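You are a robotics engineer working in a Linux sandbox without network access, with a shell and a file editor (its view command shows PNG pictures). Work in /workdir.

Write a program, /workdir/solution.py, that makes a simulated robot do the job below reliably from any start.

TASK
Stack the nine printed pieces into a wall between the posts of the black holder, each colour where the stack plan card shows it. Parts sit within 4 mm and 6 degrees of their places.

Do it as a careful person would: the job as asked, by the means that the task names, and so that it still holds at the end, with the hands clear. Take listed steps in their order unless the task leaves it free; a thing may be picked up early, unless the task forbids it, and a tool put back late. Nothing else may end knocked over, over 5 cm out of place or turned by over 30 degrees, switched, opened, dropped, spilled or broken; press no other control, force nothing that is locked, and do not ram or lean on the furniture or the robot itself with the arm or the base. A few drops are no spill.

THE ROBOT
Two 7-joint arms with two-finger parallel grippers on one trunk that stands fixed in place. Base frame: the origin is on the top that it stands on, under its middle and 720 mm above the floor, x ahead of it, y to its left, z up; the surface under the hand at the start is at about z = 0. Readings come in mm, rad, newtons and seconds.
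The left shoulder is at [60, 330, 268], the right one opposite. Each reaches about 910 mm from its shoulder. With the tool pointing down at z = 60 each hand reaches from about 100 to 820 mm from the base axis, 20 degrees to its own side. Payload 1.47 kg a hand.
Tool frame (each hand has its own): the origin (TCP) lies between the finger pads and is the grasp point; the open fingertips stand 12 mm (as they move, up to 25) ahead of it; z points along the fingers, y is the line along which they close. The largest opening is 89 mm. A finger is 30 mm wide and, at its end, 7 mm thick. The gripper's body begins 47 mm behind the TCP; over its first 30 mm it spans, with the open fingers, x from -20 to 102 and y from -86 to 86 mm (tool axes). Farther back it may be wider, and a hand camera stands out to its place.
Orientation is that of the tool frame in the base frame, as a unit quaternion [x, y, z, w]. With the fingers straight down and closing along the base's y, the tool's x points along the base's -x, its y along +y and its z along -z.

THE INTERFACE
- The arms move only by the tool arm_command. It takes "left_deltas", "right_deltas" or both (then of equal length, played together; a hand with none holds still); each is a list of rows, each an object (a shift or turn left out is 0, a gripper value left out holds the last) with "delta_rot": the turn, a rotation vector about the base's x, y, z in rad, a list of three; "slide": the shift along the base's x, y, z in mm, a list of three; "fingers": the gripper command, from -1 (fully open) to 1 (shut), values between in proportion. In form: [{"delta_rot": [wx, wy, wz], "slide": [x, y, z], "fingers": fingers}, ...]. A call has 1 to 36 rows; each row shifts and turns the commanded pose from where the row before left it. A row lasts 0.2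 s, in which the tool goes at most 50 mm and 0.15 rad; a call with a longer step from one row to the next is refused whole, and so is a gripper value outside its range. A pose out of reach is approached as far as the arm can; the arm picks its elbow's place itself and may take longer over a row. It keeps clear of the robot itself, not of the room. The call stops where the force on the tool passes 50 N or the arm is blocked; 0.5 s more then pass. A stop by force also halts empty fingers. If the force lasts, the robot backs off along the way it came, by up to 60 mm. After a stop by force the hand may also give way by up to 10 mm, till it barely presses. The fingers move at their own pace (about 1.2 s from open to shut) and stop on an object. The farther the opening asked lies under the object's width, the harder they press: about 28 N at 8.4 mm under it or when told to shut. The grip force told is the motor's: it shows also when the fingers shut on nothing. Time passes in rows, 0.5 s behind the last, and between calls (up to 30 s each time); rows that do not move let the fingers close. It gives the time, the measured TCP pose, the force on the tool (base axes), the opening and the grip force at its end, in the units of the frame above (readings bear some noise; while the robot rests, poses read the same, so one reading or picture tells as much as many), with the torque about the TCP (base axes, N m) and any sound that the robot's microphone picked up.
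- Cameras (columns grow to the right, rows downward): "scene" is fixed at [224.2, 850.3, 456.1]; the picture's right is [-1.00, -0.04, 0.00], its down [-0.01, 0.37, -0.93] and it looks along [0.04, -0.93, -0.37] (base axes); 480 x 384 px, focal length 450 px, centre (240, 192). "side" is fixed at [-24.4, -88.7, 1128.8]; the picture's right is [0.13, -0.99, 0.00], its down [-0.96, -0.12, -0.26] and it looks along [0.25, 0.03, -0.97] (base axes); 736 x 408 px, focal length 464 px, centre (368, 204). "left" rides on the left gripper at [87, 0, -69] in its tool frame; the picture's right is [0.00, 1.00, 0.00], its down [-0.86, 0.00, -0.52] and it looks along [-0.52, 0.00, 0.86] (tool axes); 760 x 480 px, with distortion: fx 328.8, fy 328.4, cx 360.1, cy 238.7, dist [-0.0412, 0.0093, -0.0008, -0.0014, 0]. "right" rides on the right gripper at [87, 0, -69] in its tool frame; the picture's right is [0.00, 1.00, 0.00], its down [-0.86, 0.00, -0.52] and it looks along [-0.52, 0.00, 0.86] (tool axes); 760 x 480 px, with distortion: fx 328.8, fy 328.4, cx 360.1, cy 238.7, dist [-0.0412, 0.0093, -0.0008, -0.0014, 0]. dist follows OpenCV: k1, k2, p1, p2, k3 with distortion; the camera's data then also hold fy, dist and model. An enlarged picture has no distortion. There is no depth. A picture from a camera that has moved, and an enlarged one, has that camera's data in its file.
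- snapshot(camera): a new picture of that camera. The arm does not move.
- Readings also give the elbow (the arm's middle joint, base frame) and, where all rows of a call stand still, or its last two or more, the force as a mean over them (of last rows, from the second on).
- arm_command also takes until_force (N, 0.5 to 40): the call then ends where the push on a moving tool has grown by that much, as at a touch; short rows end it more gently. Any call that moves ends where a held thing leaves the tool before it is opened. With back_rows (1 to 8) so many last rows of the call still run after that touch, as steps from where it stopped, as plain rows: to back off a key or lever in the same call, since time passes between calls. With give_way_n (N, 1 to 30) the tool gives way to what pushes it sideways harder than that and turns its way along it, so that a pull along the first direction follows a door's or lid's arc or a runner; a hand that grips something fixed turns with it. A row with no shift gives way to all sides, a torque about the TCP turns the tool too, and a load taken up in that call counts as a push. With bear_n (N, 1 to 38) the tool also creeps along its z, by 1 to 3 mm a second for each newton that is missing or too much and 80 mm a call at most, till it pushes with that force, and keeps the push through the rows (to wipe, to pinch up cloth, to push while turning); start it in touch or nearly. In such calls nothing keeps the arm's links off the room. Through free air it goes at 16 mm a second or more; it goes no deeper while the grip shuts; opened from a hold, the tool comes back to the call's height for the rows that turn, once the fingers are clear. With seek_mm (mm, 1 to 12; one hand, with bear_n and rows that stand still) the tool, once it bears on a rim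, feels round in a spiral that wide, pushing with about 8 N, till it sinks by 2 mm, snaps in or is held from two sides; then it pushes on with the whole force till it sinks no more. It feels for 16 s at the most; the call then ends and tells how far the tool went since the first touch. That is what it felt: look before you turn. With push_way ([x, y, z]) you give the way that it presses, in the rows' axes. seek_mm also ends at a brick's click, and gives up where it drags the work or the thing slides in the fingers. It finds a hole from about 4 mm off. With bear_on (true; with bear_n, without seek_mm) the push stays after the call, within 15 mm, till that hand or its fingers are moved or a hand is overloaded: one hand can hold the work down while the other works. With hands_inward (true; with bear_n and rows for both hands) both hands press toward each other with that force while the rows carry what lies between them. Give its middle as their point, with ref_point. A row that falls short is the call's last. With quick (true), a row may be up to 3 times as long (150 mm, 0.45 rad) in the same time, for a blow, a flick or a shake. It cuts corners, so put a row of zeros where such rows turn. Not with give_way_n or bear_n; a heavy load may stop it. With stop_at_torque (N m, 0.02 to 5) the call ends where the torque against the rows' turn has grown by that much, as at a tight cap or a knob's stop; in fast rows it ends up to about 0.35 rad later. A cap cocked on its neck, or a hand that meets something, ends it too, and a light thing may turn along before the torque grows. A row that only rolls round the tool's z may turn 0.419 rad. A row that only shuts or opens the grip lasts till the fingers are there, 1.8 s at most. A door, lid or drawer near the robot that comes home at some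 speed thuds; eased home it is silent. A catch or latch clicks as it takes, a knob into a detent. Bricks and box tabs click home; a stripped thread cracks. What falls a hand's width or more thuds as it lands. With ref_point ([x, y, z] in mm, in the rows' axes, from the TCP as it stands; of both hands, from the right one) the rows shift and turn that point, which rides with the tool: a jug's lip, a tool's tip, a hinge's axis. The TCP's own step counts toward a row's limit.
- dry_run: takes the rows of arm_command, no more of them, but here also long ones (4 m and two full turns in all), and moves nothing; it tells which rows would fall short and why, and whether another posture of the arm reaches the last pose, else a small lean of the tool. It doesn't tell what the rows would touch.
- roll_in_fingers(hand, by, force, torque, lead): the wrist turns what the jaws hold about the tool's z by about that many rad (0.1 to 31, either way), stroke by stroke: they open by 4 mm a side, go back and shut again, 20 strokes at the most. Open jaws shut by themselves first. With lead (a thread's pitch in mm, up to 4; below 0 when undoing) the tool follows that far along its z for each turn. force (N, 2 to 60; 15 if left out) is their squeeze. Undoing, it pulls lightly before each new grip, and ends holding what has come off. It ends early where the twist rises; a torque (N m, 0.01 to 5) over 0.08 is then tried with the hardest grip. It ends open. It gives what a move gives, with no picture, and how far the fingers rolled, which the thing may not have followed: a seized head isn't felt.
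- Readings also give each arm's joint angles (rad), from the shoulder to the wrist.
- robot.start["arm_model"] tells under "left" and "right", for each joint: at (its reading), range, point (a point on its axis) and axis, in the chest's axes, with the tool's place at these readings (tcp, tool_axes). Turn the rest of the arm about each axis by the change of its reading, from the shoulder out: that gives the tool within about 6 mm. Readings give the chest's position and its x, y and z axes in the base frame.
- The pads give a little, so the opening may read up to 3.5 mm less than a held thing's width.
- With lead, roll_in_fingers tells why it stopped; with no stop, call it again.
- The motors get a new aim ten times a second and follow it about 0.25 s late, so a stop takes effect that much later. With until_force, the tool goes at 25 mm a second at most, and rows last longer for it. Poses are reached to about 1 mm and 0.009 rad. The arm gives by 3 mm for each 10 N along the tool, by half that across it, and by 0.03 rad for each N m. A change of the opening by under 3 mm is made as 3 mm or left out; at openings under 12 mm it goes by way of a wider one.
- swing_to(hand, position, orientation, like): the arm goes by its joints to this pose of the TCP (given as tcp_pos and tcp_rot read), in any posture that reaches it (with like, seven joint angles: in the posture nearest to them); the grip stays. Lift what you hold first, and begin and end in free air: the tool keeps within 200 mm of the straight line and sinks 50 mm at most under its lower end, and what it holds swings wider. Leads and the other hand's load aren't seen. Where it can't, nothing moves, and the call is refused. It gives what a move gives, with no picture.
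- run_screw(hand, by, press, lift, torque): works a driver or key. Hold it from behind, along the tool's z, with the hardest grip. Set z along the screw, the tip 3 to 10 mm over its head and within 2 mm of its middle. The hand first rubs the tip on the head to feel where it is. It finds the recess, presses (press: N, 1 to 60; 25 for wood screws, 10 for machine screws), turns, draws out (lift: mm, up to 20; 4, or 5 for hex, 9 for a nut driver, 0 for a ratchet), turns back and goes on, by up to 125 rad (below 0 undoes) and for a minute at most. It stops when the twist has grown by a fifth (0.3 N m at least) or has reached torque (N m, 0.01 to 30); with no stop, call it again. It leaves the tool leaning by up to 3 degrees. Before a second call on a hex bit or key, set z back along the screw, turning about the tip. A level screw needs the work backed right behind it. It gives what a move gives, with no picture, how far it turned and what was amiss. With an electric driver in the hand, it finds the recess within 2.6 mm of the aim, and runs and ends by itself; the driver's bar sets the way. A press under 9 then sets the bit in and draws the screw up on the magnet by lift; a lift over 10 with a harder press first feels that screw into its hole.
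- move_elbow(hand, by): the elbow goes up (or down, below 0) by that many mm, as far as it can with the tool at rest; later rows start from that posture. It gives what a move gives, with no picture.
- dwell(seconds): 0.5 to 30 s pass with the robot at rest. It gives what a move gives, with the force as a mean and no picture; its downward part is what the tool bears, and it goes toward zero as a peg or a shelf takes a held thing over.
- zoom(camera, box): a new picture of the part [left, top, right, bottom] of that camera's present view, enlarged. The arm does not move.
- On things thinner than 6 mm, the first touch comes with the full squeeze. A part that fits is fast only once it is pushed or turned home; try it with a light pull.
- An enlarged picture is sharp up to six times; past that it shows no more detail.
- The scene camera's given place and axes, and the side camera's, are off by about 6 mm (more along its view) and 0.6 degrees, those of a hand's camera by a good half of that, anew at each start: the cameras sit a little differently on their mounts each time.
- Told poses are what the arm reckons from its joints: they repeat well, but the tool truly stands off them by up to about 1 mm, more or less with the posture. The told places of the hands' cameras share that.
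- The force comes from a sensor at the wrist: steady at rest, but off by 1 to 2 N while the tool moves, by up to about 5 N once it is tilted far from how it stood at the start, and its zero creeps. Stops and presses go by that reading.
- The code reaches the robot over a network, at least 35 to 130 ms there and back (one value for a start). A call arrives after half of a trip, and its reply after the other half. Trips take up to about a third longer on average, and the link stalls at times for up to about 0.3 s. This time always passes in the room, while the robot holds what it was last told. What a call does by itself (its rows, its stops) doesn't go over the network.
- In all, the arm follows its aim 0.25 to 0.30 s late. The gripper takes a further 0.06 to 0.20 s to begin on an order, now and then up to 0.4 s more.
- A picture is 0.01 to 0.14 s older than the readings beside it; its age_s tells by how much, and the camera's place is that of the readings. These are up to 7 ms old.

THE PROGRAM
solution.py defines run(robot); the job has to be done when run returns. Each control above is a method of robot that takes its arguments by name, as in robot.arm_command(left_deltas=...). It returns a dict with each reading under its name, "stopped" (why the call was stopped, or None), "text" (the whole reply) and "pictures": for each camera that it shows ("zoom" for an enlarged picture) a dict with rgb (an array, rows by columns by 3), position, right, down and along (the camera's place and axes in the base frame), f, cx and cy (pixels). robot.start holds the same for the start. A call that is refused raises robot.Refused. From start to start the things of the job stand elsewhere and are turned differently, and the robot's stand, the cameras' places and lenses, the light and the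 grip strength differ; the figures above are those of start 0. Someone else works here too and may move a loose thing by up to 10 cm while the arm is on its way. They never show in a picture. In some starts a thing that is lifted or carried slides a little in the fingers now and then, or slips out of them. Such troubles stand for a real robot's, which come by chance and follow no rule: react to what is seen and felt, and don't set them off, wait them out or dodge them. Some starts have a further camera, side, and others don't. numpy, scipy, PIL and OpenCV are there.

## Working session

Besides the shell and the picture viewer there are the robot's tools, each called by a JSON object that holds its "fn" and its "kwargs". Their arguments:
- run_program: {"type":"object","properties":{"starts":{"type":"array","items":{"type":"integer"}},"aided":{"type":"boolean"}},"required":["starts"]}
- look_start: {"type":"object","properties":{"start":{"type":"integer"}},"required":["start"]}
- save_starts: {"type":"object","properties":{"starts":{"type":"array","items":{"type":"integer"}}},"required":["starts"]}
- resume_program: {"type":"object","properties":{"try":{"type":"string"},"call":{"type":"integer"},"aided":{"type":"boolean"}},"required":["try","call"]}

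Start 0 reads:
time_s: 0.0
left_tcp_pos: [356.3, 295.6, 330.0]
left_tcp_rot: [-0.001, 1.0, 0.0, 0.0]
left_wrist_force: [0.0, 0.0, 0.0]
left_ft_torque: [0.0, 0.0, 0.0]
left_gripper_width: 88.8
left_gripper_force: 0.0
left_joint angles: [0.935, -0.766, -0.545, 2.278, -0.367, 1.555, -2.611]
left_elbow: [-19.9, 484.1, 510.1]
right_tcp_pos: [549.7, -330.0, 329.9]
right_tcp_rot: [0.001, 1.0, 0.0, 0.001]
right_wrist_force: [0.0, 0.0, 0.0]
right_ft_torque: [0.0, 0.0, 0.0]
right_gripper_width: 88.8
right_gripper_force: 0.1
right_joint angles: [1.808, -0.485, -1.489, 1.684, -0.485, 1.508, -2.775]
right_elbow: [141.9, -447.3, 529.0]
chest position: [0.0, 0.0, 268.0]
chest axes: [[1.0, 0.0, 0.0], [0.0, 1.0, 0.0], [0.0, 0.0, 1.0]]
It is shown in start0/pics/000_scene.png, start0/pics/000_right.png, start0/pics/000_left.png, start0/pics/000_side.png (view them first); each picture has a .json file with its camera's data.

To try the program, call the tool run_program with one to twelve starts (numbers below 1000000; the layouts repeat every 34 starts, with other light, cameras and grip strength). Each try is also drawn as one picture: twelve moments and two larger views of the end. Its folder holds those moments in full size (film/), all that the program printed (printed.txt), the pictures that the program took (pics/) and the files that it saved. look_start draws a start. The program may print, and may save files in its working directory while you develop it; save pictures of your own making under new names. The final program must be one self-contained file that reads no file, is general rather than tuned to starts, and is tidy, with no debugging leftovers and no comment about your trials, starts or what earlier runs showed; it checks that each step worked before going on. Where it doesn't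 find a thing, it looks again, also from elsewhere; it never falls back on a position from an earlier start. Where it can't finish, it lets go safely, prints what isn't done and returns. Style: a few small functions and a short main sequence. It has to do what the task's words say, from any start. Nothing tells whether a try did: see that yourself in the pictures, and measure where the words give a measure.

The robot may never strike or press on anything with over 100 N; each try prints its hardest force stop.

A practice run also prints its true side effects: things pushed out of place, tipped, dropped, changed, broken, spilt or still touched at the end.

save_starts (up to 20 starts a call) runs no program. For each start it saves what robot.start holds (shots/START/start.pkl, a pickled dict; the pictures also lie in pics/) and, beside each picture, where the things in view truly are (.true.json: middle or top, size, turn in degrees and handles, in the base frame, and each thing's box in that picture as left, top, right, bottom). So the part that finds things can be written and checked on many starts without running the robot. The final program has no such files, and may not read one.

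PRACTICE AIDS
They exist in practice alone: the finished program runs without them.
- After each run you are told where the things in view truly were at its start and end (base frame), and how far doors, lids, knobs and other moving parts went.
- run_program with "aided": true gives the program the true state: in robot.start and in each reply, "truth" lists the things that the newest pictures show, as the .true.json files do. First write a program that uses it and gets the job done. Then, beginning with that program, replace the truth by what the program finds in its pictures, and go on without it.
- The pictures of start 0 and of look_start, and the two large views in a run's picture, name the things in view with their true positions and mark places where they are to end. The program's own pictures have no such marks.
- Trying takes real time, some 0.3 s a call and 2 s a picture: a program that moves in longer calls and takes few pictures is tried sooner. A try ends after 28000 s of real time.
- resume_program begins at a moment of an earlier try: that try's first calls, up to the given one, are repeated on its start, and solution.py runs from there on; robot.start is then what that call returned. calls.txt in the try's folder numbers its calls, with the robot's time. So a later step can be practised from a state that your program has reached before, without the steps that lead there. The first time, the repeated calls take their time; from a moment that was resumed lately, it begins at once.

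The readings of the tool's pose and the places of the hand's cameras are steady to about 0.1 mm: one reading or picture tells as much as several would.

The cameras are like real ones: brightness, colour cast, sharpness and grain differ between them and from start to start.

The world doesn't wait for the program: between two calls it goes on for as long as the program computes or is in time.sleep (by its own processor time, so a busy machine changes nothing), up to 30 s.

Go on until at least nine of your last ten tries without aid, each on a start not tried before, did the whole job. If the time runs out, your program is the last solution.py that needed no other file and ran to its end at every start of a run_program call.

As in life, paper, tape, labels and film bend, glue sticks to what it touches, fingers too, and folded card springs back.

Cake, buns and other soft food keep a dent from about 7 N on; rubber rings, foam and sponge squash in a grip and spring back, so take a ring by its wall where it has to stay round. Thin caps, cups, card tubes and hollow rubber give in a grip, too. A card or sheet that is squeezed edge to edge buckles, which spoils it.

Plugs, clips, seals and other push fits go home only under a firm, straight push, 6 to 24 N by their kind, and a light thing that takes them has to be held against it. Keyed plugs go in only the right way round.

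```bash
cd /workdir && ls -laR . | head -60 && nproc && free -g && python3 -c "import cv2, numpy, scipy; print(cv2.__version__, numpy.__version__, scipy.__version__)"; for f in start0/pics/*.json; do echo $f; cat $f; echo; done
```

```text
.:
total 16
drwxr-xr-x  4 agent agent 4096 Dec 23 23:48 .
drwxr-xr-x 22 root  root  4096 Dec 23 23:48 ..
drwxr-xr-x  2 agent agent 4096 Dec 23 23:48 pics
drwxr-xr-x  3 agent agent 4096 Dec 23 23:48 start0

./pics:
total 8
drwxr-xr-x 2 agent agent 4096 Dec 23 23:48 .
drwxr-xr-x 4 agent agent 4096 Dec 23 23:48 ..

./start0:
total 12
drwxr-xr-x 3 agent agent 4096 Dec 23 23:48 .
drwxr-xr-x 4 agent agent 4096 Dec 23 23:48 ..
drwxr-xr-x 2 agent agent 4096 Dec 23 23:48 pics

./start0/pics:
total 1464
drwxr-xr-x 2 agent agent   4096 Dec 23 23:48 .
drwxr-xr-x 3 agent agent   4096 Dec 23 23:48 ..
-rw-r--r-- 1 agent agent    272 Jan  1  1970 000_left.json
-rw-r--r-- 1 agent agent 389186 Jan  1  1970 000_left.png
-rw-r--r-- 1 agent agent    273 Jan  1  1970 000_right.json
-rw-r--r-- 1 agent agent 400130 Jan  1  1970 000_right.png
-rw-r--r-- 1 agent agent    195 Jan  1  1970 000_scene.json
-rw-r--r-- 1 agent agent 292585 Jan  1  1970 000_scene.png
-rw-r--r-- 1 agent agent    196 Jan  1  1970 000_side.json
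-rw-r--r-- 1 agent agent 383048 Jan  1  1970 000_side.png
2
               total        used        free      shared  buff/cache   available
Mem:               3           0           3           0           0           3
Swap:              0           0           0
4.12.0 2.3.5 1.16.1
start0/pics/000_left.json
{"position": [268.6, 294.6, 399.6], "right": [-0.0008, 1.0, 0.0007], "down": [0.8556, 0.0003, 0.5178], "along": [0.5178, 0.0012, -0.8556], "f": 328.8, "cx": 360.1, "cy": 238.7, "fy": 328.4, "dist": [-0.0412, 0.0093, -0.0008, -0.0014, 0], "model": "radial", "age_s": 0.037}
start0/pics/000_right.json
{"position": [462.8, -329.9, 399.0], "right": [0.0023, 1.0, 0.0019], "down": [0.8543, -0.0029, 0.5198], "along": [0.5198, 0.0004, -0.8543], "f": 328.8, "cx": 360.1, "cy": 238.7, "fy": 328.4, "dist": [-0.0412, 0.0093, -0.0008, -0.0014, 0], "model": "radial", "age_s": 0.024}
start0/pics/000_scene.json
{"position": [224.2, 850.3, 456.1], "right": [-0.9992, -0.0387, 0.0], "down": [-0.0143, 0.3702, -0.9288], "along": [0.036, -0.9281, -0.3705], "f": 450.4, "cx": 240.0, "cy": 192.0, "age_s": 0.041}
start0/pics/000_side.json
{"position": [-24.4, -88.7, 1128.8], "right": [0.1267, -0.9919, 0.0], "down": [-0.9591, -0.1225, -0.2553], "along": [0.2532, 0.0324, -0.9669], "f": 464.1, "cx": 368.0, "cy": 204.0, "age_s": 0.015}
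```

View /workdir/start0/pics/000_scene.png

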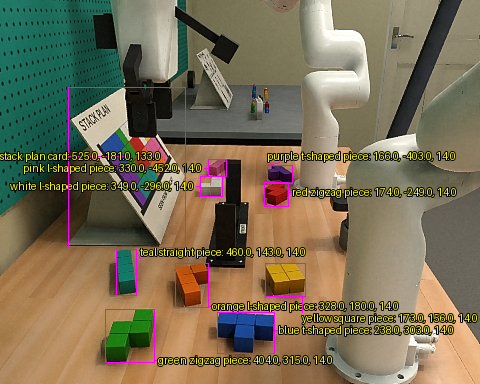

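View /workdir/start0/pics/000_right.png

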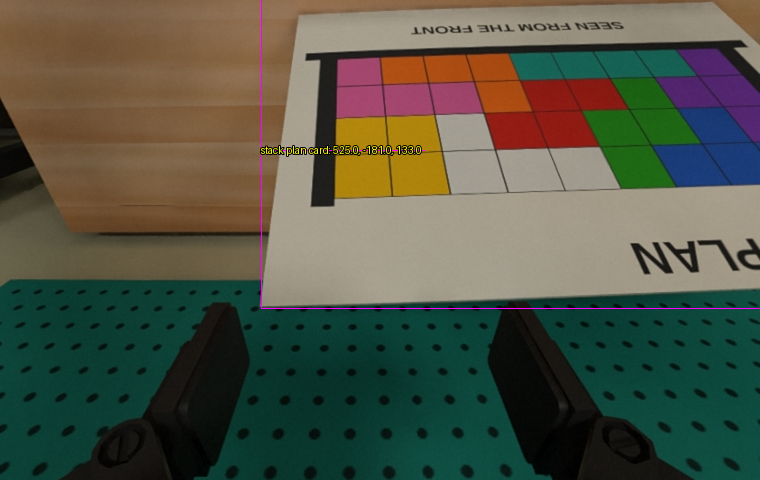

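View /workdir/start0/pics/000_left.png

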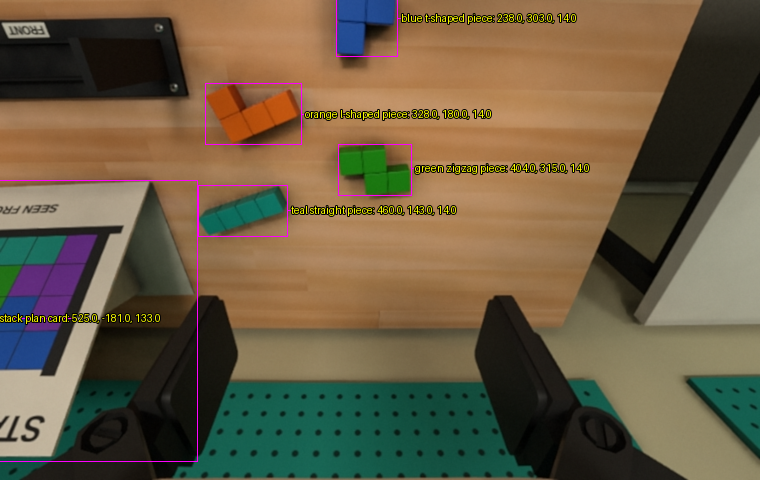

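View /workdir/start0/pics/000_side.png

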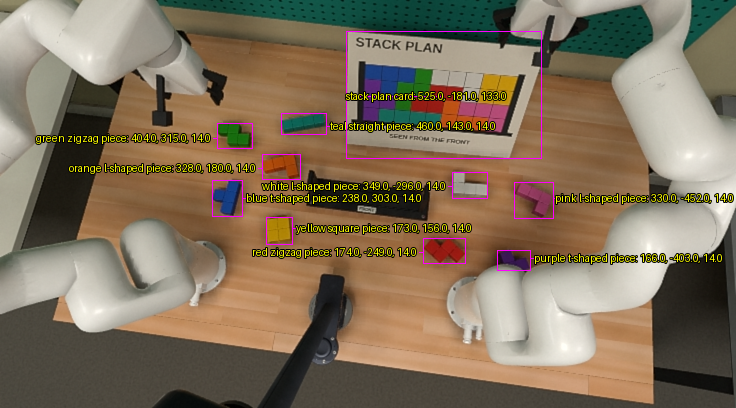

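{"fn": "save_starts", "kwargs": {"starts": [0,1,2,3,4,5,6,7,8,9,10,11,12,13,14,15,16,17,18,19]}}

```text
shots/0: start.pkl, pics/000_scene.true.json, pics/000_right.true.json, pics/000_left.true.json, pics/000_side.true.json
shots/1: start.pkl, pics/000_scene.true.json, pics/000_right.true.json, pics/000_left.true.json, pics/000_side.true.json
shots/2: start.pkl, pics/000_scene.true.json, pics/000_right.true.json, pics/000_left.true.json, pics/000_side.true.json
shots/3: start.pkl, pics/000_scene.true.json, pics/000_right.true.json, pics/000_left.true.json, pics/000_side.true.json
shots/4: start.pkl, pics/000_scene.true.json, pics/000_right.true.json, pics/000_left.true.json, pics/000_side.true.json
shots/5: start.pkl, pics/000_scene.true.json, pics/000_right.true.json, pics/000_left.true.json, pics/000_side.true.json
shots/6: start.pkl, pics/000_scene.true.json, pics/000_right.true.json, pics/000_left.true.json, pics/000_side.true.json
shots/7: start.pkl, pics/000_scene.true.json, pics/000_right.true.json, pics/000_left.true.json, pics/000_side.true.json
shots/8: start.pkl, pics/000_scene.true.json, pics/000_right.true.json, pics/000_left.true.json, pics/000_side.true.json
shots/9: start.pkl, pics/000_scene.true.json, pics/000_right.true.json, pics/000_left.true.json, pics/000_side.true.json
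shots/10: start.pkl, pics/000_scene.true.json, pics/000_right.true.json, pics/000_left.true.json, pics/000_side.true.json
shots/11: start.pkl, pics/000_scene.true.json, pics/000_right.true.json, pics/000_left.true.json, pics/000_side.true.json
shots/12: start.pkl, pics/000_scene.true.json, pics/000_right.true.json, pics/000_left.true.json, pics/000_side.true.json
shots/13: start.pkl, pics/000_scene.true.json, pics/000_right.true.json, pics/000_left.true.json, pics/000_side.true.json
shots/14: start.pkl, pics/000_scene.true.json, pics/000_right.true.json, pics/000_left.true.json, pics/000_side.true.json
shots/15: start.pkl, pics/000_scene.true.json, pics/000_right.true.json, pics/000_left.true.json, pics/000_side.true.json
shots/16: start.pkl, pics/000_scene.true.json, pics/000_right.true.json, pics/000_left.true.json, pics/000_side.true.json
shots/17: start.pkl, pics/000_scene.true.json, pics/000_right.true.json, pics/000_left.true.json, pics/000_side.true.json
shots/18: start.pkl, pics/000_scene.true.json, pics/000_right.true.json, pics/000_left.true.json, pics/000_side.true.json
shots/19: start.pkl, pics/000_scene.true.json, pics/000_right.true.json, pics/000_left.true.json, pics/000_side.true.json
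```

{"fn": "save_starts", "kwargs": {"starts": [20,21,22,23,24,25,26,27,28,29,30,31,32,33]}}

```text
shots/20: start.pkl, pics/000_scene.true.json, pics/000_right.true.json, pics/000_left.true.json, pics/000_side.true.json
shots/21: start.pkl, pics/000_scene.true.json, pics/000_right.true.json, pics/000_left.true.json, pics/000_side.true.json
shots/22: start.pkl, pics/000_scene.true.json, pics/000_right.true.json, pics/000_left.true.json, pics/000_side.true.json
shots/23: start.pkl, pics/000_scene.true.json, pics/000_right.true.json, pics/000_left.true.json, pics/000_side.true.json
shots/24: start.pkl, pics/000_scene.true.json, pics/000_right.true.json, pics/000_left.true.json, pics/000_side.true.json
shots/25: start.pkl, pics/000_scene.true.json, pics/000_right.true.json, pics/000_left.true.json, pics/000_side.true.json
shots/26: start.pkl, pics/000_scene.true.json, pics/000_right.true.json, pics/000_left.true.json, pics/000_side.true.json
shots/27: start.pkl, pics/000_scene.true.json, pics/000_right.true.json, pics/000_left.true.json, pics/000_side.true.json
shots/28: start.pkl, pics/000_scene.true.json, pics/000_right.true.json, pics/000_left.true.json, pics/000_side.true.json
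shots/29: start.pkl, pics/000_scene.true.json, pics/000_right.true.json, pics/000_left.true.json, pics/000_side.true.json
shots/30: start.pkl, pics/000_scene.true.json, pics/000_right.true.json, pics/000_left.true.json, pics/000_side.true.json
shots/31: start.pkl, pics/000_scene.true.json, pics/000_right.true.json, pics/000_left.true.json, pics/000_side.true.json
shots/32: start.pkl, pics/000_scene.true.json, pics/000_right.true.json, pics/000_left.true.json, pics/000_side.true.json
shots/33: start.pkl, pics/000_scene.true.json, pics/000_right.true.json, pics/000_left.true.json, pics/000_side.true.json
```

```bash
cd /workdir && ls shots/0 shots/0/pics; cat shots/0/pics/000_side.true.json; echo; python3 -c "
import pickle
d=pickle.load(open('shots/0/start.pkl','rb'))
for k,v in d.items():
    if k=='pictures':
        for c,p in v.items(): print(c,{a:(b if a!='rgb' else (b.shape,b.dtype)) for a,b in p.items()})
    else: print(k,repr(v))
"
```

```text
shots/0:
pics
start.pkl

shots/0/pics:
000_left.json
000_left.png
000_left.true.json
000_right.json
000_right.png
000_right.true.json
000_scene.json
000_scene.png
000_scene.true.json
000_side.json
000_side.png
000_side.true.json
{"time_s": 0.0, "things": [{"name": "teal straight piece", "centre": [460.0, 143.0, 14.0], "size": [111.0, 27.0, 27.0], "yaw": -71.0, "tilt": 0, "foot_top_z": [0.0, 27.0], "box": [281, 113, 326, 134]}, {"name": "purple t-shaped piece", "centre": [166.0, -403.0, 14.0], "size": [55.0, 83.0, 27.0], "yaw": 24.0, "tilt": 0, "foot_top_z": [0.0, 27.0], "box": [497, 250, 530, 270]}, {"name": "orange l-shaped piece", "centre": [328.0, 180.0, 14.0], "size": [83.0, 55.0, 27.0], "yaw": 111.0, "tilt": 0, "foot_top_z": [0.0, 27.0], "box": [262, 154, 300, 179]}, {"name": "pink l-shaped piece", "centre": [330.0,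 -452.0, 14.0], "size": [83.0, 55.0, 27.0], "yaw": -109.0, "tilt": 0, "foot_top_z": [0.0, 27.0], "box": [514, 182, 553, 218]}, {"name": "red zigzag piece", "centre": [174.0, -249.0, 14.0], "size": [83.0, 55.0, 27.0], "yaw": -126.0, "tilt": 0, "foot_top_z": [0.0, 27.0], "box": [423, 238, 465, 263]}, {"name": "green zigzag piece", "centre": [404.0, 315.0, 14.0], "size": [55.0, 83.0, 27.0], "yaw": 5.0, "tilt": 0, "foot_top_z": [0.0, 27.0], "box": [217, 123, 252, 148]}, {"name": "blue t-shaped piece", "centre": [238.0, 303.0, 14.0], "size": [83.0, 55.0, 27.0], "yaw": 177.0, "tilt": 0, "foot_top_z": [0.0, 27.0], "box": [212, 180, 242, 216]}, {"name": "white l-shaped piece", "centre": [349.0, -296.0, 14.0], "size": [83.0, 55.0, 27.0], "yaw": 94.0, "tilt": 0, "foot_top_z": [0.0, 27.0], "box": [452, 172, 487, 198]}, {"name": "yellow square piece", "centre": [173.0, 156.0, 14.0], "size": [55.0, 55.0, 27.0], "yaw": 16.0, "tilt": 0, "foot_top_z": [0.0, 27.0], "box": [266, 217, 292, 244]}, {"name": "stack plan card", "centre": [525.0, -181.0, 133.0], "size": [420.0, 193.0, 265.0], "yaw": -88.0, "tilt": 0, "foot_top_z": [0.0, 265.0], "box": [346, 31, 541, 158]}]}
stopped None
text 'time_s: 0.0\nleft_tcp_pos: [356.3, 295.6, 330.0]\nleft_tcp_rot: [-0.001, 1.0, 0.0, 0.0]\nleft_wrist_force: [0.0, 0.0, 0.0]\nleft_ft_torque: [0.0, 0.0, 0.0]\nleft_gripper_width: 88.8\nleft_gripper_force: 0.0\nleft_joint angles: [0.935, -0.766, -0.545, 2.278, -0.367, 1.555, -2.611]\nleft_elbow: [-19.9, 484.1, 510.1]\nright_tcp_pos: [549.7, -330.0, 329.9]\nright_tcp_rot: [0.001, 1.0, 0.0, 0.001]\nright_wrist_force: [0.0, 0.0, 0.0]\nright_ft_torque: [0.0, 0.0, 0.0]\nright_gripper_width: 88.8\nright_gripper_force: 0.1\nright_joint angles: [1.808, -0.485, -1.489, 1.684, -0.485, 1.508, -2.775]\nright_elbow: [141.9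, -447.3, 529.0]\nchest position: [0.0, 0.0, 268.0]\nchest axes: [[1.0, 0.0, 0.0], [0.0, 1.0, 0.0], [0.0, 0.0, 1.0]]'
time_s 0.0
left_tcp_pos [356.3, 295.6, 330.0]
left_tcp_rot [-0.001, 1.0, 0.0, 0.0]
left_wrist_force [0.0, 0.0, 0.0]
left_ft_torque [0.0, 0.0, 0.0]
left_gripper_width 88.8
left_gripper_force 0.0
left_joint angles [0.935, -0.766, -0.545, 2.278, -0.367, 1.555, -2.611]
left_elbow [-19.9, 484.1, 510.1]
right_tcp_pos [549.7, -330.0, 329.9]
right_tcp_rot [0.001, 1.0, 0.0, 0.001]
right_wrist_force [0.0, 0.0, 0.0]
right_ft_torque [0.0, 0.0, 0.0]
right_gripper_width 88.8
right_gripper_force 0.1
right_joint angles [1.808, -0.485, -1.489, 1.684, -0.485, 1.508, -2.775]
right_elbow [141.9, -447.3, 529.0]
chest position [0.0, 0.0, 268.0]
chest axes [[1.0, 0.0, 0.0], [0.0, 1.0, 0.0], [0.0, 0.0, 1.0]]
scene {'position': array([224.2, 850.3, 456.1]), 'right': array([-0.9992, -0.0387,  0.    ]), 'down': array([-0.0143,  0.3702, -0.9288]), 'along': array([ 0.036 , -0.9281, -0.3705]), 'f': 450.4, 'cx': 240.0, 'cy': 192.0, 'age_s': 0.041, 'rgb': ((384, 480, 3), dtype('uint8'))}
right {'position': array([ 462.8, -329.9,  399. ]), 'right': array([0.0023, 1.    , 0.0019]), 'down': array([ 0.8543, -0.0029,  0.5198]), 'along': array([ 5.198e-01,  4.000e-04, -8.543e-01]), 'f': 328.8, 'cx': 360.1, 'cy': 238.7, 'fy': 328.4, 'dist': array([-0.0412,  0.0093, -0.0008, -0.0014,  0.    ]), 'model': 'radial', 'age_s': 0.024, 'rgb': ((480, 760, 3), dtype('uint8'))}
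left {'position': array([268.6, 294.6, 399.6]), 'right': array([-8.e-04,  1.e+00,  7.e-04]), 'down': array([8.556e-01, 3.000e-04, 5.178e-01]), 'along': array([ 0.5178,  0.0012, -0.8556]), 'f': 328.8, 'cx': 360.1, 'cy': 238.7, 'fy': 328.4, 'dist': array([-0.0412,  0.0093, -0.0008, -0.0014,  0.    ]), 'model': 'radial', 'age_s': 0.037, 'rgb': ((480, 760, 3), dtype('uint8'))}
side {'position': array([ -24.4,  -88.7, 1128.8]), 'right': array([ 0.1267, -0.9919,  0.    ]), 'down': array([-0.9591, -0.1225, -0.2553]), 'along': array([ 0.2532,  0.0324, -0.9669]), 'f': 464.1, 'cx': 368.0, 'cy': 204.0, 'age_s': 0.015, 'rgb': ((408, 736, 3), dtype('uint8'))}
arm_model {'left': {'at': [0.93497, -0.7669, -0.54489, 2.27731, -0.36722, 1.55491, -2.61066], 'range': [[-3.05433, 3.05433], [-2.02458, 2.05949], [-3.05433, 3.05433], [-0.05236, 3.15905], [-3.05433, 3.05433], [-1.65806, 3.10669], [-3.05433, 3.05433]], 'point': [[60.0, 330.0, 0.0], [60.0, 330.0, 0.0], [-60.7, 493.6, 211.0], [-19.6, 483.7, 242.2], [291.0, 334.2, 309.0], [291.0, 334.2, 309.0], [356.5, 295.7, 212.0]], 'axis': [[0.0, 0.0, -1.0], [0.8046, 0.5938, 0.0], [0.412, -0.5583, -0.7201], [0.4665, 0.8081, -0.3597], [-0.8629, 0.5052, 0.0161], [0.5052, 0.863, -0.0008], [0.0006, 0.0006, 1.0]], 'slides': [False, False, False, False, False, False, False], 'tcp': [356.4, 295.6, 62.2], 'tool_axes': [[-1.0, -0.0012, 0.0006], [-0.0012, 1.0, -0.0006], [-0.0006, -0.0006, -1.0]]}, 'right': {'at': [1.80886, -0.48503, -1.48789, 1.68424, -0.48433, 1.50709, -2.77525], 'range': [[-3.05433, 3.05433], [-2.02458, 2.05949], [-3.05433, 3.05433], [-0.05236, 3.15905], [-3.05433, 3.05433], [-1.65806, 3.10669], [-3.05433, 3.05433]], 'point': [[60.0, -330.0, 0.0], [60.0, -330.0, 0.0], [92.2, -462.8, 259.2], [142.2, -446.7, 261.3], [478.4, -357.2, 308.5],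 [478.4, -357.2, 308.5], [549.6, -330.0, 211.7]], 'axis': [[0.0, 0.0, 1.0], [-0.9718, -0.2358, 0.0], [0.11, -0.4532, 0.8846], [-0.2883, 0.8372, 0.4647], [0.9326, 0.3555, -0.0618], [-0.3562, 0.9344, -0.0001], [0.0017, 0.0006, -1.0]], 'slides': [False, False, False, False, False, False, False], 'tcp': [549.8, -329.9, 61.9], 'tool_axes': [[-1.0, 0.0022, -0.0017], [0.0022, 1.0, 0.0006], [0.0017, 0.0006, -1.0]]}}
```

```bash
cd /workdir && python3 -c "
import pickle,json,glob,os
import numpy as np
for s in range(34):
    d=pickle.load(open(f'shots/{s}/start.pkl','rb'))
    th={}
    for f in glob.glob(f'shots/{s}/pics/*.true.json'):
        for t in json.load(open(f))['things']: th[t['name']]=t
    print(s,list(d['pictures']),d['left_tcp_pos'],d['right_tcp_pos'],d['chest position'],d['arm_model']['left']['point'][0],d['arm_model']['right']['point'][0])
    for n,t in th.items(): print('    ',n,t['centre'],t['size'],t['yaw'],t['tilt'])
" | head -220
```

```text
0 ['scene', 'right', 'left', 'side'] [356.3, 295.6, 330.0] [549.7, -330.0, 329.9] [0.0, 0.0, 268.0] [60.0, 330.0, 0.0] [60.0, -330.0, 0.0]
     teal straight piece [460.0, 143.0, 14.0] [111.0, 27.0, 27.0] -71.0 0
     purple t-shaped piece [166.0, -403.0, 14.0] [55.0, 83.0, 27.0] 24.0 0
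     orange l-shaped piece [328.0, 180.0, 14.0] [83.0, 55.0, 27.0] 111.0 0
     pink l-shaped piece [330.0, -452.0, 14.0] [83.0, 55.0, 27.0] -109.0 0
     red zigzag piece [174.0, -249.0, 14.0] [83.0, 55.0, 27.0] -126.0 0
     green zigzag piece [404.0, 315.0, 14.0] [55.0, 83.0, 27.0] 5.0 0
     blue t-shaped piece [238.0, 303.0, 14.0] [83.0, 55.0, 27.0] 177.0 0
     white l-shaped piece [349.0, -296.0, 14.0] [83.0, 55.0, 27.0] 94.0 0
     yellow square piece [173.0, 156.0, 14.0] [55.0, 55.0, 27.0] 16.0 0
     stack plan card [525.0, -181.0, 133.0] [420.0, 193.0, 265.0] -88.0 0
1 ['scene', 'right', 'left', 'side'] [309.4, 241.0, 400.6] [434.0, -330.4, 357.0] [0.1, 0.0, 268.1] [60.0, 330.0, 0.0] [60.0, -330.0, 0.0]
     teal straight piece [432.0, 141.0, 14.0] [111.0, 27.0, 27.0] -87.0 0
     purple t-shaped piece [142.0, -420.0, 14.0] [55.0, 83.0, 27.0] -18.0 0
     orange l-shaped piece [337.0, 193.0, 14.0] [83.0, 55.0, 27.0] -26.0 0
     pink l-shaped piece [393.0, -450.0, 14.0] [83.0, 55.0, 27.0] -150.0 0
     red zigzag piece [139.0, -208.0, 14.0] [83.0, 55.0, 27.0] 126.0 0
     green zigzag piece [375.0, 314.0, 14.0] [55.0, 83.0, 27.0] -28.0 0
     blue t-shaped piece [173.0, 313.0, 14.0] [83.0, 55.0, 27.0] 153.0 0
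     white l-shaped piece [341.0, -275.0, 14.0] [83.0, 55.0, 27.0] 132.0 0
     yellow square piece [122.0, 154.0, 14.0] [55.0, 55.0, 27.0] -90.0 0
     filament reel [656.0, -550.0, 654.0] [192.0, 56.0, 192.0] -90.0 0
     stack plan card [567.0, -106.0, 133.0] [420.0, 193.0, 265.0] -91.0 0
2 ['scene', 'right', 'left', 'side'] [375.6, 270.2, 341.4] [381.7, -86.1, 400.9] [-0.0, 0.0, 267.8] [60.0, 330.0, 0.0] [60.0, -330.0, 0.0]
     teal straight piece [398.0, 103.0, 14.0] [111.0, 27.0, 27.0] -84.0 0
     purple t-shaped piece [209.0, -393.0, 14.0] [55.0, 83.0, 27.0] 30.0 0
     orange l-shaped piece [315.0, 190.0, 14.0] [83.0, 55.0, 27.0] 66.0 0
     pink l-shaped piece [382.0, -403.0, 14.0] [83.0, 55.0, 27.0] -70.0 0
     red zigzag piece [154.0, -260.0, 14.0] [83.0, 55.0, 27.0] -102.0 0
     green zigzag piece [300.0, 350.0, 14.0] [55.0, 83.0, 27.0] 6.0 0
     blue t-shaped piece [203.0, 257.0, 14.0] [83.0, 55.0, 27.0] 73.0 0
     white l-shaped piece [329.0, -272.0, 14.0] [83.0, 55.0, 27.0] 76.0 0
     yellow square piece [145.0, 83.0, 14.0] [55.0, 55.0, 27.0] -106.0 0
     stack plan card [566.0, -43.0, 133.0] [420.0, 193.0, 265.0] -93.0 0
     tape roll [656.0, 410.0, 542.0] [108.0, 36.0, 108.0] -90.0 0
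     filament reel [656.0, -320.0, 654.0] [192.0, 56.0, 192.0] -90.0 0
3 ['scene', 'right', 'left', 'side'] [353.6, 548.8, 393.9] [384.1, 75.8, 358.4] [0.1, 0.1, 268.0] [60.0, 330.0, 0.0] [60.0, -330.0, 0.0]
     teal straight piece [621.0, 220.0, 14.0] [111.0, 27.0, 27.0] -125.0 0
     purple t-shaped piece [160.0, 24.0, 14.0] [55.0, 83.0, 27.0] 16.0 0
     orange l-shaped piece [577.0, 303.0, 14.0] [83.0, 55.0, 27.0] 48.0 0
     pink l-shaped piece [231.0, -122.0, 14.0] [83.0, 55.0, 27.0] 105.0 0
     red zigzag piece [178.0, 160.0, 14.0] [83.0, 55.0, 27.0] -118.0 0
     green zigzag piece [683.0, 478.0, 14.0] [55.0, 83.0, 27.0] -14.0 0
     blue t-shaped piece [519.0, 547.0, 14.0] [83.0, 55.0, 27.0] -70.0 0
     white l-shaped piece [324.0, 1.0, 14.0] [83.0, 55.0, 27.0] 99.0 0
     yellow square piece [499.0, 361.0, 14.0] [55.0, 55.0, 27.0] -114.0 0
     stack plan card [584.0, -13.0, 133.0] [420.0, 193.0, 265.0] -136.0 0
4 ['scene', 'right', 'left', 'side'] [68.5, 730.4, 298.4] [316.5, 51.0, 380.2] [0.1, -0.1, 268.0] [60.0, 330.0, 0.0] [60.0, -330.0, 0.0]
     teal straight piece [436.0, 413.0, 14.0] [111.0, 27.0, 27.0] -64.0 0
     purple t-shaped piece [228.0, -118.0, 14.0] [55.0, 83.0, 27.0] 24.0 0
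     orange l-shaped piece [373.0, 543.0, 14.0] [83.0, 55.0, 27.0] 65.0 0
     pink l-shaped piece [473.0, 5.0, 14.0] [83.0, 55.0, 27.0] 97.0 0
     red zigzag piece [130.0, 183.0, 14.0] [83.0, 55.0, 27.0] -65.0 0
     green zigzag piece [405.0, 697.0, 14.0] [55.0, 83.0, 27.0] -128.0 0
     blue t-shaped piece [138.0, 644.0, 14.0] [83.0, 55.0, 27.0] -154.0 0
     white l-shaped piece [360.0, 63.0, 14.0] [83.0, 55.0, 27.0] 18.0 0
     yellow square piece [205.0, 520.0, 14.0] [55.0, 55.0, 27.0] -90.0 0
5 ['scene', 'right', 'left', 'side'] [316.3, 230.6, 373.3] [384.7, -76.4, 341.6] [0.0, 0.0, 268.0] [60.0, 330.0, 0.0] [60.0, -330.0, 0.0]
     teal straight piece [464.0, 134.0, 14.0] [111.0, 27.0, 27.0] -78.0 0
     purple t-shaped piece [291.0, -457.0, 14.0] [55.0, 83.0, 27.0] 32.0 0
     orange l-shaped piece [380.0, 214.0, 14.0] [83.0, 55.0, 27.0] 89.0 0
     pink l-shaped piece [488.0, -381.0, 14.0] [83.0, 55.0, 27.0] -71.0 0
     red zigzag piece [325.0, -303.0, 14.0] [83.0, 55.0, 27.0] -106.0 0
     green zigzag piece [376.0, 341.0, 14.0] [55.0, 83.0, 27.0] -12.0 0
     blue t-shaped piece [281.0, 366.0, 14.0] [83.0, 55.0, 27.0] 98.0 0
     white l-shaped piece [451.0, -237.0, 14.0] [83.0, 55.0, 27.0] 78.0 0
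     yellow square piece [170.0, 153.0, 14.0] [55.0, 55.0, 27.0] -98.0 0
     stack plan card [614.0, -33.0, 133.0] [420.0, 193.0, 265.0] -90.0 0
6 ['scene', 'right', 'left', 'side'] [469.1, 454.0, 300.0] [318.3, -36.7, 392.3] [-0.1, 0.0, 267.9] [60.0, 330.0, 0.0] [60.0, -330.0, 0.0]
     teal straight piece [458.0, 42.0, 14.0] [111.0, 27.0, 27.0] 79.0 0
     purple t-shaped piece [202.0, -407.0, 14.0] [55.0, 83.0, 27.0] 43.0 0
     orange l-shaped piece [376.0, 173.0, 14.0] [83.0, 55.0, 27.0] 170.0 0
     pink l-shaped piece [486.0, -355.0, 14.0] [83.0, 55.0, 27.0] -93.0 0
     red zigzag piece [143.0, -190.0, 14.0] [83.0, 55.0, 27.0] 100.0 0
     green zigzag piece [383.0, 375.0, 14.0] [55.0, 83.0, 27.0] 42.0 0
     blue t-shaped piece [252.0, 327.0, 14.0] [83.0, 55.0, 27.0] 120.0 0
     white l-shaped piece [403.0, -236.0, 14.0] [83.0, 55.0, 27.0] -178.0 0
     yellow square piece [201.0, 194.0, 14.0] [55.0, 55.0, 27.0] -71.0 0
     tape roll [706.0, 410.0, 542.0] [108.0, 36.0, 108.0] -90.0 0
     stack plan card [626.0, -50.0, 133.0] [420.0, 193.0, 265.0] -90.0 0
7 ['scene', 'right', 'left', 'side'] [461.4, -31.3, 337.1] [376.8, -518.0, 296.6] [0.1, 0.0, 268.1] [60.0, 330.0, 0.0] [60.0, -330.0, 0.0]
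     teal straight piece [319.0, 43.0, 14.0] [111.0, 27.0, 27.0] 122.0 0
     purple t-shaped piece [481.0, -544.0, 14.0] [55.0, 83.0, 27.0] 59.0 0
     orange l-shaped piece [235.0, -6.0, 14.0] [83.0, 55.0, 27.0] -148.0 0
     pink l-shaped piece [776.0, -354.0, 14.0] [83.0, 55.0, 27.0] -150.0 0
     red zigzag piece [333.0, -437.0, 14.0] [83.0, 55.0, 27.0] -8.0 0
     green zigzag piece [183.0, 96.0, 14.0] [55.0, 83.0, 27.0] 152.0 0
     blue t-shaped piece [116.0, -98.0, 14.0] [83.0, 55.0, 27.0] 50.0 0
     white l-shaped piece [606.0, -301.0, 14.0] [83.0, 55.0, 27.0] -7.0 0
     yellow square piece [180.0, -171.0, 14.0] [55.0, 55.0, 27.0] -45.0 0
     stack plan card [584.0, -10.0, 133.0] [420.0, 193.0, 265.0] -47.0 0
8 ['scene', 'right', 'left', 'side'] [68.7, 730.4, 342.3] [390.2, 33.6, 356.5] [-0.0, -0.1, 268.0] [60.0, 330.0, 0.0] [60.0, -330.0, 0.0]
     teal straight piece [474.0, 508.0, 14.0] [111.0, 27.0, 27.0] -81.0 0
     purple t-shaped piece [132.0, -121.0, 14.0] [55.0, 83.0, 27.0] -87.0 0
     orange l-shaped piece [395.0, 536.0, 14.0] [83.0, 55.0, 27.0] 92.0 0
     pink l-shaped piece [443.0, -90.0, 14.0] [83.0, 55.0, 27.0] 68.0 0
     red zigzag piece [158.0, 119.0, 14.0] [83.0, 55.0, 27.0] -116.0 0
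     green zigzag piece [344.0, 672.0, 14.0] [55.0, 83.0, 27.0] 31.0 0
     blue t-shaped piece [156.0, 629.0, 14.0] [83.0, 55.0, 27.0] 77.0 0
     white l-shaped piece [388.0, 85.0, 14.0] [83.0, 55.0, 27.0] -159.0 0
     yellow square piece [220.0, 471.0, 14.0] [55.0, 55.0, 27.0] 37.0 0
     stack plan card [617.0, 275.0, 133.0] [420.0, 193.0, 265.0] -88.0 0
9 ['scene', 'right', 'left', 'side'] [427.8, 477.8, 299.9] [388.4, 51.3, 315.3] [-0.1, -0.1, 268.0] [60.0, 330.0, 0.0] [60.0, -330.0, 0.0]
     teal straight piece [646.0, 246.0, 14.0] [111.0, 27.0, 27.0] -127.0 0
     purple t-shaped piece [75.0, 118.0, 14.0] [55.0, 83.0, 27.0] -126.0 0
     orange l-shaped piece [576.0, 332.0, 14.0] [83.0, 55.0, 27.0] 59.0 0
     pink l-shaped piece [122.0, -136.0, 14.0] [83.0, 55.0, 27.0] -148.0 0
     red zigzag piece [213.0, 215.0, 14.0] [83.0, 55.0, 27.0] -127.0 0
     green zigzag piece [649.0, 497.0, 14.0] [55.0, 83.0, 27.0] -85.0 0
     blue t-shaped piece [529.0, 535.0, 14.0] [83.0, 55.0, 27.0] 19.0 0
     white l-shaped piece [275.0, -39.0, 14.0] [83.0, 55.0, 27.0] 70.0 0
     yellow square piece [364.0, 437.0, 14.0] [55.0, 55.0, 27.0] -146.0 0
     stack plan card [584.0, -16.0, 133.0] [420.0, 193.0, 265.0] -136.0 0
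10 ['scene', 'right', 'left', 'side'] [373.1, 527.5, 388.6] [463.0, 10.9, 368.3] [0.1, 0.1, 268.1] [60.0, 330.0, 0.0] [60.0, -330.0, 0.0]
     teal straight piece [457.0, 356.0, 14.0] [111.0, 27.0, 27.0] 137.0 0
     purple t-shaped piece [198.0, -124.0, 14.0] [55.0, 83.0, 27.0] 164.0 0
     orange l-shaped piece [348.0, 413.0, 14.0] [83.0, 55.0, 27.0] 82.0 0
     pink l-shaped piece [485.0, -184.0, 14.0] [83.0, 55.0, 27.0] -28.0 0
     red zigzag piece [177.0, 54.0, 14.0] [83.0, 55.0, 27.0] 29.0 0
     green zigzag piece [515.0, 497.0, 14.0] [55.0, 83.0, 27.0] -9.0 0
     blue t-shaped piece [156.0, 526.0, 14.0] [83.0, 55.0, 27.0] 82.0 0
     white l-shaped piece [464.0, -1.0, 14.0] [83.0, 55.0, 27.0] 73.0 0
     yellow square piece [202.0, 397.0, 14.0] [55.0, 55.0, 27.0] -96.0 0
     stack plan card [626.0, 200.0, 133.0] [420.0, 193.0, 265.0] -90.0 0
     filament reel [706.0, -70.0, 654.0] [192.0, 56.0, 192.0] -90.0 0
11 ['scene', 'right', 'left', 'side'] [407.6, 400.6, 348.8] [433.9, -329.9, 349.3] [-0.1, 0.0, 268.1] [60.0, 330.0, 0.0] [60.0, -330.0, 0.0]
     teal straight piece [415.0, 195.0, 14.0] [111.0, 27.0, 27.0] -49.0 0
     purple t-shaped piece [288.0, -487.0, 14.0] [55.0, 83.0, 27.0] 6.0 0
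     orange l-shaped piece [310.0, 203.0, 14.0] [83.0, 55.0, 27.0] 86.0 0
     pink l-shaped piece [397.0, -434.0, 14.0] [83.0, 55.0, 27.0] -65.0 0
     red zigzag piece [94.0, -132.0, 14.0] [83.0, 55.0, 27.0] -120.0 0
     green zigzag piece [304.0, 323.0, 14.0] [55.0, 83.0, 27.0] 38.0 0
     blue t-shaped piece [177.0, 310.0, 14.0] [83.0, 55.0, 27.0] 158.0 0
     white l-shaped piece [381.0, -270.0, 14.0] [83.0, 55.0, 27.0] 86.0 0
     yellow square piece [174.0, 183.0, 14.0] [55.0, 55.0, 27.0] -12.0 0
     stack plan card [567.0, -152.0, 133.0] [420.0, 193.0, 265.0] -87.0 0
12 ['scene', 'right', 'left', 'side'] [368.2, 281.3, 342.5] [387.5, -56.3, 321.9] [-0.1, 0.3, 268.0] [60.0, 330.0, 0.0] [60.0, -330.0, 0.0]
     teal straight piece [453.0, 130.0, 14.0] [111.0, 27.0, 27.0] -89.0 0
     purple t-shaped piece [241.0, -341.0, 14.0] [55.0, 83.0, 27.0] 11.0 0
     orange l-shaped piece [378.0, 181.0, 14.0] [83.0, 55.0, 27.0] 105.0 0
     pink l-shaped piece [461.0, -436.0, 14.0] [83.0, 55.0, 27.0] -42.0 0
     red zigzag piece [208.0, -165.0, 14.0] [83.0, 55.0, 27.0] 143.0 0
     green zigzag piece [410.0, 350.0, 14.0] [55.0, 83.0, 27.0] 3.0 0
     blue t-shaped piece [182.0, 287.0, 14.0] [83.0, 55.0, 27.0] -28.0 0
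     white l-shaped piece [435.0, -272.0, 14.0] [83.0, 55.0, 27.0] -12.0 0
     yellow square piece [162.0, 149.0, 14.0] [55.0, 55.0, 27.0] -60.0 0
     stack plan card [616.0, -115.0, 133.0] [420.0, 193.0, 265.0] -89.0 0
13 ['scene', 'right', 'left', 'side'] [419.4, 497.7, 382.4] [462.5, 10.7, 320.4] [0.1, -0.1, 267.9] [60.0, 330.0, 0.0] [60.0, -330.0, 0.0]
     teal straight piece [541.0, 156.0, 14.0] [111.0, 27.0, 27.0] -150.0 0
     purple t-shaped piece [31.0, 122.0, 14.0] [55.0, 83.0, 27.0] 70.0 0
     orange l-shaped piece [615.0, 368.0, 14.0] [83.0, 55.0, 27.0] 155.0 0
     pink l-shaped piece [183.0, -118.0, 14.0] [83.0, 55.0, 27.0] -153.0 0
     red zigzag piece [153.0, 80.0, 14.0] [83.0, 55.0, 27.0] -124.0 0
     green zigzag piece [721.0, 415.0, 14.0] [55.0, 83.0, 27.0] 29.0 0
     blue t-shaped piece [605.0, 534.0, 14.0] [83.0, 55.0, 27.0] 64.0 0
     white l-shaped piece [327.0, 2.0, 14.0] [83.0, 55.0, 27.0] 14.0 0
     yellow square piece [463.0, 462.0, 14.0] [55.0, 55.0, 27.0] -117.0 0
     stack plan card [620.0, 23.0, 133.0] [420.0, 193.0, 265.0] -134.0 0
     filament reel [450.0, -266.0, 654.0] [192.0, 56.0, 192.0] -135.0 0
14 ['scene', 'right', 'left', 'side'] [365.4, 283.9, 362.3] [384.6, -74.7, 337.2] [0.0, 0.1, 268.0] [60.0, 330.0, 0.0] [60.0, -330.0, 0.0]
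     teal straight piece [397.0, 120.0, 14.0] [111.0, 27.0, 27.0] -83.0 0
     purple t-shaped piece [286.0, -444.0, 14.0] [55.0, 83.0, 27.0] 163.0 0
     orange l-shaped piece [319.0, 190.0, 14.0] [83.0, 55.0, 27.0] 85.0 0
     pink l-shaped piece [432.0, -364.0, 14.0] [83.0, 55.0, 27.0] -86.0 0
     red zigzag piece [199.0, -271.0, 14.0] [83.0, 55.0, 27.0] -117.0 0
     green zigzag piece [319.0, 347.0, 14.0] [55.0, 83.0, 27.0] 130.0 0
     blue t-shaped piece [202.0, 329.0, 14.0] [83.0, 55.0, 27.0] 95.0 0
     white l-shaped piece [323.0, -278.0, 14.0] [83.0, 55.0, 27.0] 95.0 0
     yellow square piece [97.0, 103.0, 14.0] [55.0, 55.0, 27.0] -98.0 0
     stack plan card [570.0, -85.0, 133.0] [420.0, 193.0, 265.0] -92.0 0
     tape roll [656.0, 410.0, 542.0] [108.0, 36.0, 108.0] -90.0 0
15 ['scene', 'right', 'left', 'side'] [334.1, 320.3, 369.9] [463.0, -10.6, 333.1] [0.1, 0.0, 268.0] [60.0, 330.0, 0.0] [60.0, -330.0, 0.0]
     teal straight piece [433.0, 35.0, 14.0] [111.0, 27.0, 27.0] -62.0 0
     purple t-shaped piece [296.0, -470.0, 14.0] [55.0, 83.0, 27.0] 16.0 0
     orange l-shaped piece [360.0, 228.0, 14.0] [83.0, 55.0, 27.0] 73.0 0
     pink l-shaped piece [433.0, -391.0, 14.0] [83.0, 55.0, 27.0] -58.0 0
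     red zigzag piece [216.0, -168.0, 14.0] [83.0, 55.0, 27.0] 153.0 0
     green zigzag piece [447.0, 386.0, 14.0] [55.0, 83.0, 27.0] 171.0 0
     blue t-shaped piece [192.0, 342.0, 14.0] [83.0, 55.0, 27.0] 121.0 0
     white l-shaped piece [382.0, -225.0, 14.0] [83.0, 55.0, 27.0] -78.0 0
     yellow square piece [155.0, 160.0, 14.0] [55.0, 55.0, 27.0] -57.0 0
     stack plan card [619.0, -59.0, 133.0] [420.0, 193.0, 265.0] -88.0 0
     tape roll [706.0, 410.0, 542.0] [108.0, 36.0, 108.0] -90.0 0
16 ['scene', 'right', 'left', 'side'] [397.9, 316.6, 350.1] [377.8, -104.6, 348.4] [-0.0, 0.1, 268.1] [60.0, 330.0, 0.0] [60.0, -330.0, 0.0]
     teal straight piece [385.0, 70.0, 14.0] [111.0, 27.0, 27.0] -72.0 0
     purple t-shaped piece [206.0, -433.0, 14.0] [55.0, 83.0, 27.0] 172.0 0
     orange l-shaped piece [312.0, 191.0, 14.0] [83.0, 55.0, 27.0] -172.0 0
     pink l-shaped piece [321.0, -498.0, 14.0] [83.0, 55.0, 27.0] 72.0 0
     red zigzag piece [96.0, -168.0, 14.0] [83.0, 55.0, 27.0] -12.0 0
     green zigzag piece [211.0, 346.0, 14.0] [55.0, 83.0, 27.0] 13.0 0
     blue t-shaped piece [209.0, 194.0, 14.0] [83.0, 55.0, 27.0] 78.0 0
     white l-shaped piece [318.0, -280.0, 14.0] [83.0, 55.0, 27.0] -178.0 0
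     yellow square piece [135.0, 82.0, 14.0] [55.0, 55.0, 27.0] -63.0 0
     stack plan card [575.0, -24.0, 133.0] [420.0, 193.0, 265.0] -90.0 0
17 ['scene', 'right', 'left', 'side'] [339.0, 315.1, 372.0] [462.1, -30.5, 344.9] [0.1, -0.1, 267.9] [60.0, 330.0, 0.0] [60.0, -330.0, 0.0]
     teal straight piece [415.0, 169.0, 14.0] [111.0, 27.0, 27.0] -84.0 0
     purple t-shaped piece [247.0, -309.0, 14.0] [55.0, 83.0, 27.0] -173.0 0
     orange l-shaped piece [318.0, 187.0, 14.0] [83.0, 55.0, 27.0] 76.0 0
     pink l-shaped piece [325.0, -429.0, 14.0] [83.0, 55.0, 27.0] -133.0 0
     red zigzag piece [152.0, -247.0, 14.0] [83.0, 55.0, 27.0] -97.0 0
     green zigzag piece [341.0, 306.0, 14.0] [55.0, 83.0, 27.0] -80.0 0
     blue t-shaped piece [234.0, 332.0, 14.0] [83.0, 55.0, 27.0] 119.0 0
     white l-shaped piece [333.0, -287.0, 14.0] [83.0, 55.0, 27.0] 101.0 0
     yellow square piece [126.0, 104.0, 14.0] [55.0, 55.0, 27.0] -88.0 0
     stack plan card [568.0, -55.0, 133.0] [420.0, 193.0, 265.0] -89.0 0
18 ['scene', 'right', 'left', 'side'] [68.6, 730.5, 370.3] [316.3, 47.5, 369.6] [-0.1, 0.1, 267.9] [60.0, 330.0, 0.0] [60.0, -330.0, 0.0]
     teal straight piece [440.0, 470.0, 14.0] [111.0, 27.0, 27.0] -108.0 0
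     purple t-shaped piece [211.0, -77.0, 14.0] [55.0, 83.0, 27.0] 5.0 0
     orange l-shaped piece [375.0, 585.0, 14.0] [83.0, 55.0, 27.0] 89.0 0
     pink l-shaped piece [515.0, -59.0, 14.0] [83.0, 55.0, 27.0] 53.0 0
     red zigzag piece [218.0, 148.0, 14.0] [83.0, 55.0, 27.0] -88.0 0
     green zigzag piece [394.0, 693.0, 14.0] [55.0, 83.0, 27.0] 66.0 0
     blue t-shaped piece [231.0, 672.0, 14.0] [83.0, 55.0, 27.0] 72.0 0
     white l-shaped piece [432.0, 123.0, 14.0] [83.0, 55.0, 27.0] -126.0 0
     yellow square piece [190.0, 534.0, 14.0] [55.0, 55.0, 27.0] -96.0 0
19 ['scene', 'right', 'left', 'side'] [395.8, 240.0, 319.6] [382.7, -83.7, 370.5] [0.1, 0.1, 268.0] [60.0, 330.0, 0.0] [60.0, -330.0, 0.0]
     teal straight piece [432.0, 192.0, 14.0] [111.0, 27.0, 27.0] -103.0 0
     purple t-shaped piece [209.0, -405.0, 14.0] [55.0, 83.0, 27.0] -25.0 0
     orange l-shaped piece [335.0, 165.0, 14.0] [83.0, 55.0, 27.0] -128.0 0
     pink l-shaped piece [436.0, -414.0, 14.0] [83.0, 55.0, 27.0] 93.0 0Exception ignored on flushing sys.stdout:
BrokenPipeError: [Errno 32] Broken pipe
```

```bash
cd /workdir && mkdir -p dev && python3 -c "
import cv2, numpy as np
for k in range(0,34,6):
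    ims=[cv2.imread(f'shots/{s}/pics/000_side.png') for s in range(k,min(k+6,34))]
    print([i.shape for i in ims])
    ims=[cv2.resize(i,(736,408)) for i in ims]
    while len(ims)<6: ims.append(np.zeros_like(ims[0]))
    cv2.imwrite(f'dev/side_{k}.png',np.vstack([np.hstack(ims[i:i+2]) for i in (0,2,4)]))
"
```

```text
[(408, 736, 3), (408, 736, 3), (408, 736, 3), (408, 736, 3), (408, 736, 3), (408, 736, 3)]
[(408, 736, 3), (408, 736, 3), (408, 736, 3), (408, 736, 3), (408, 736, 3), (408, 736, 3)]
[(408, 736, 3), (408, 736, 3), (408, 736, 3), (408, 736, 3), (408, 736, 3), (408, 736, 3)]
[(408, 736, 3), (408, 736, 3), (408, 736, 3), (408, 736, 3), (408, 736, 3), (408, 736, 3)]
[(408, 736, 3), (408, 736, 3), (408, 736, 3), (408, 736, 3), (408, 736, 3), (408, 736, 3)]
[(408, 736, 3), (408, 736, 3), (408, 736, 3), (408, 736, 3)]
```

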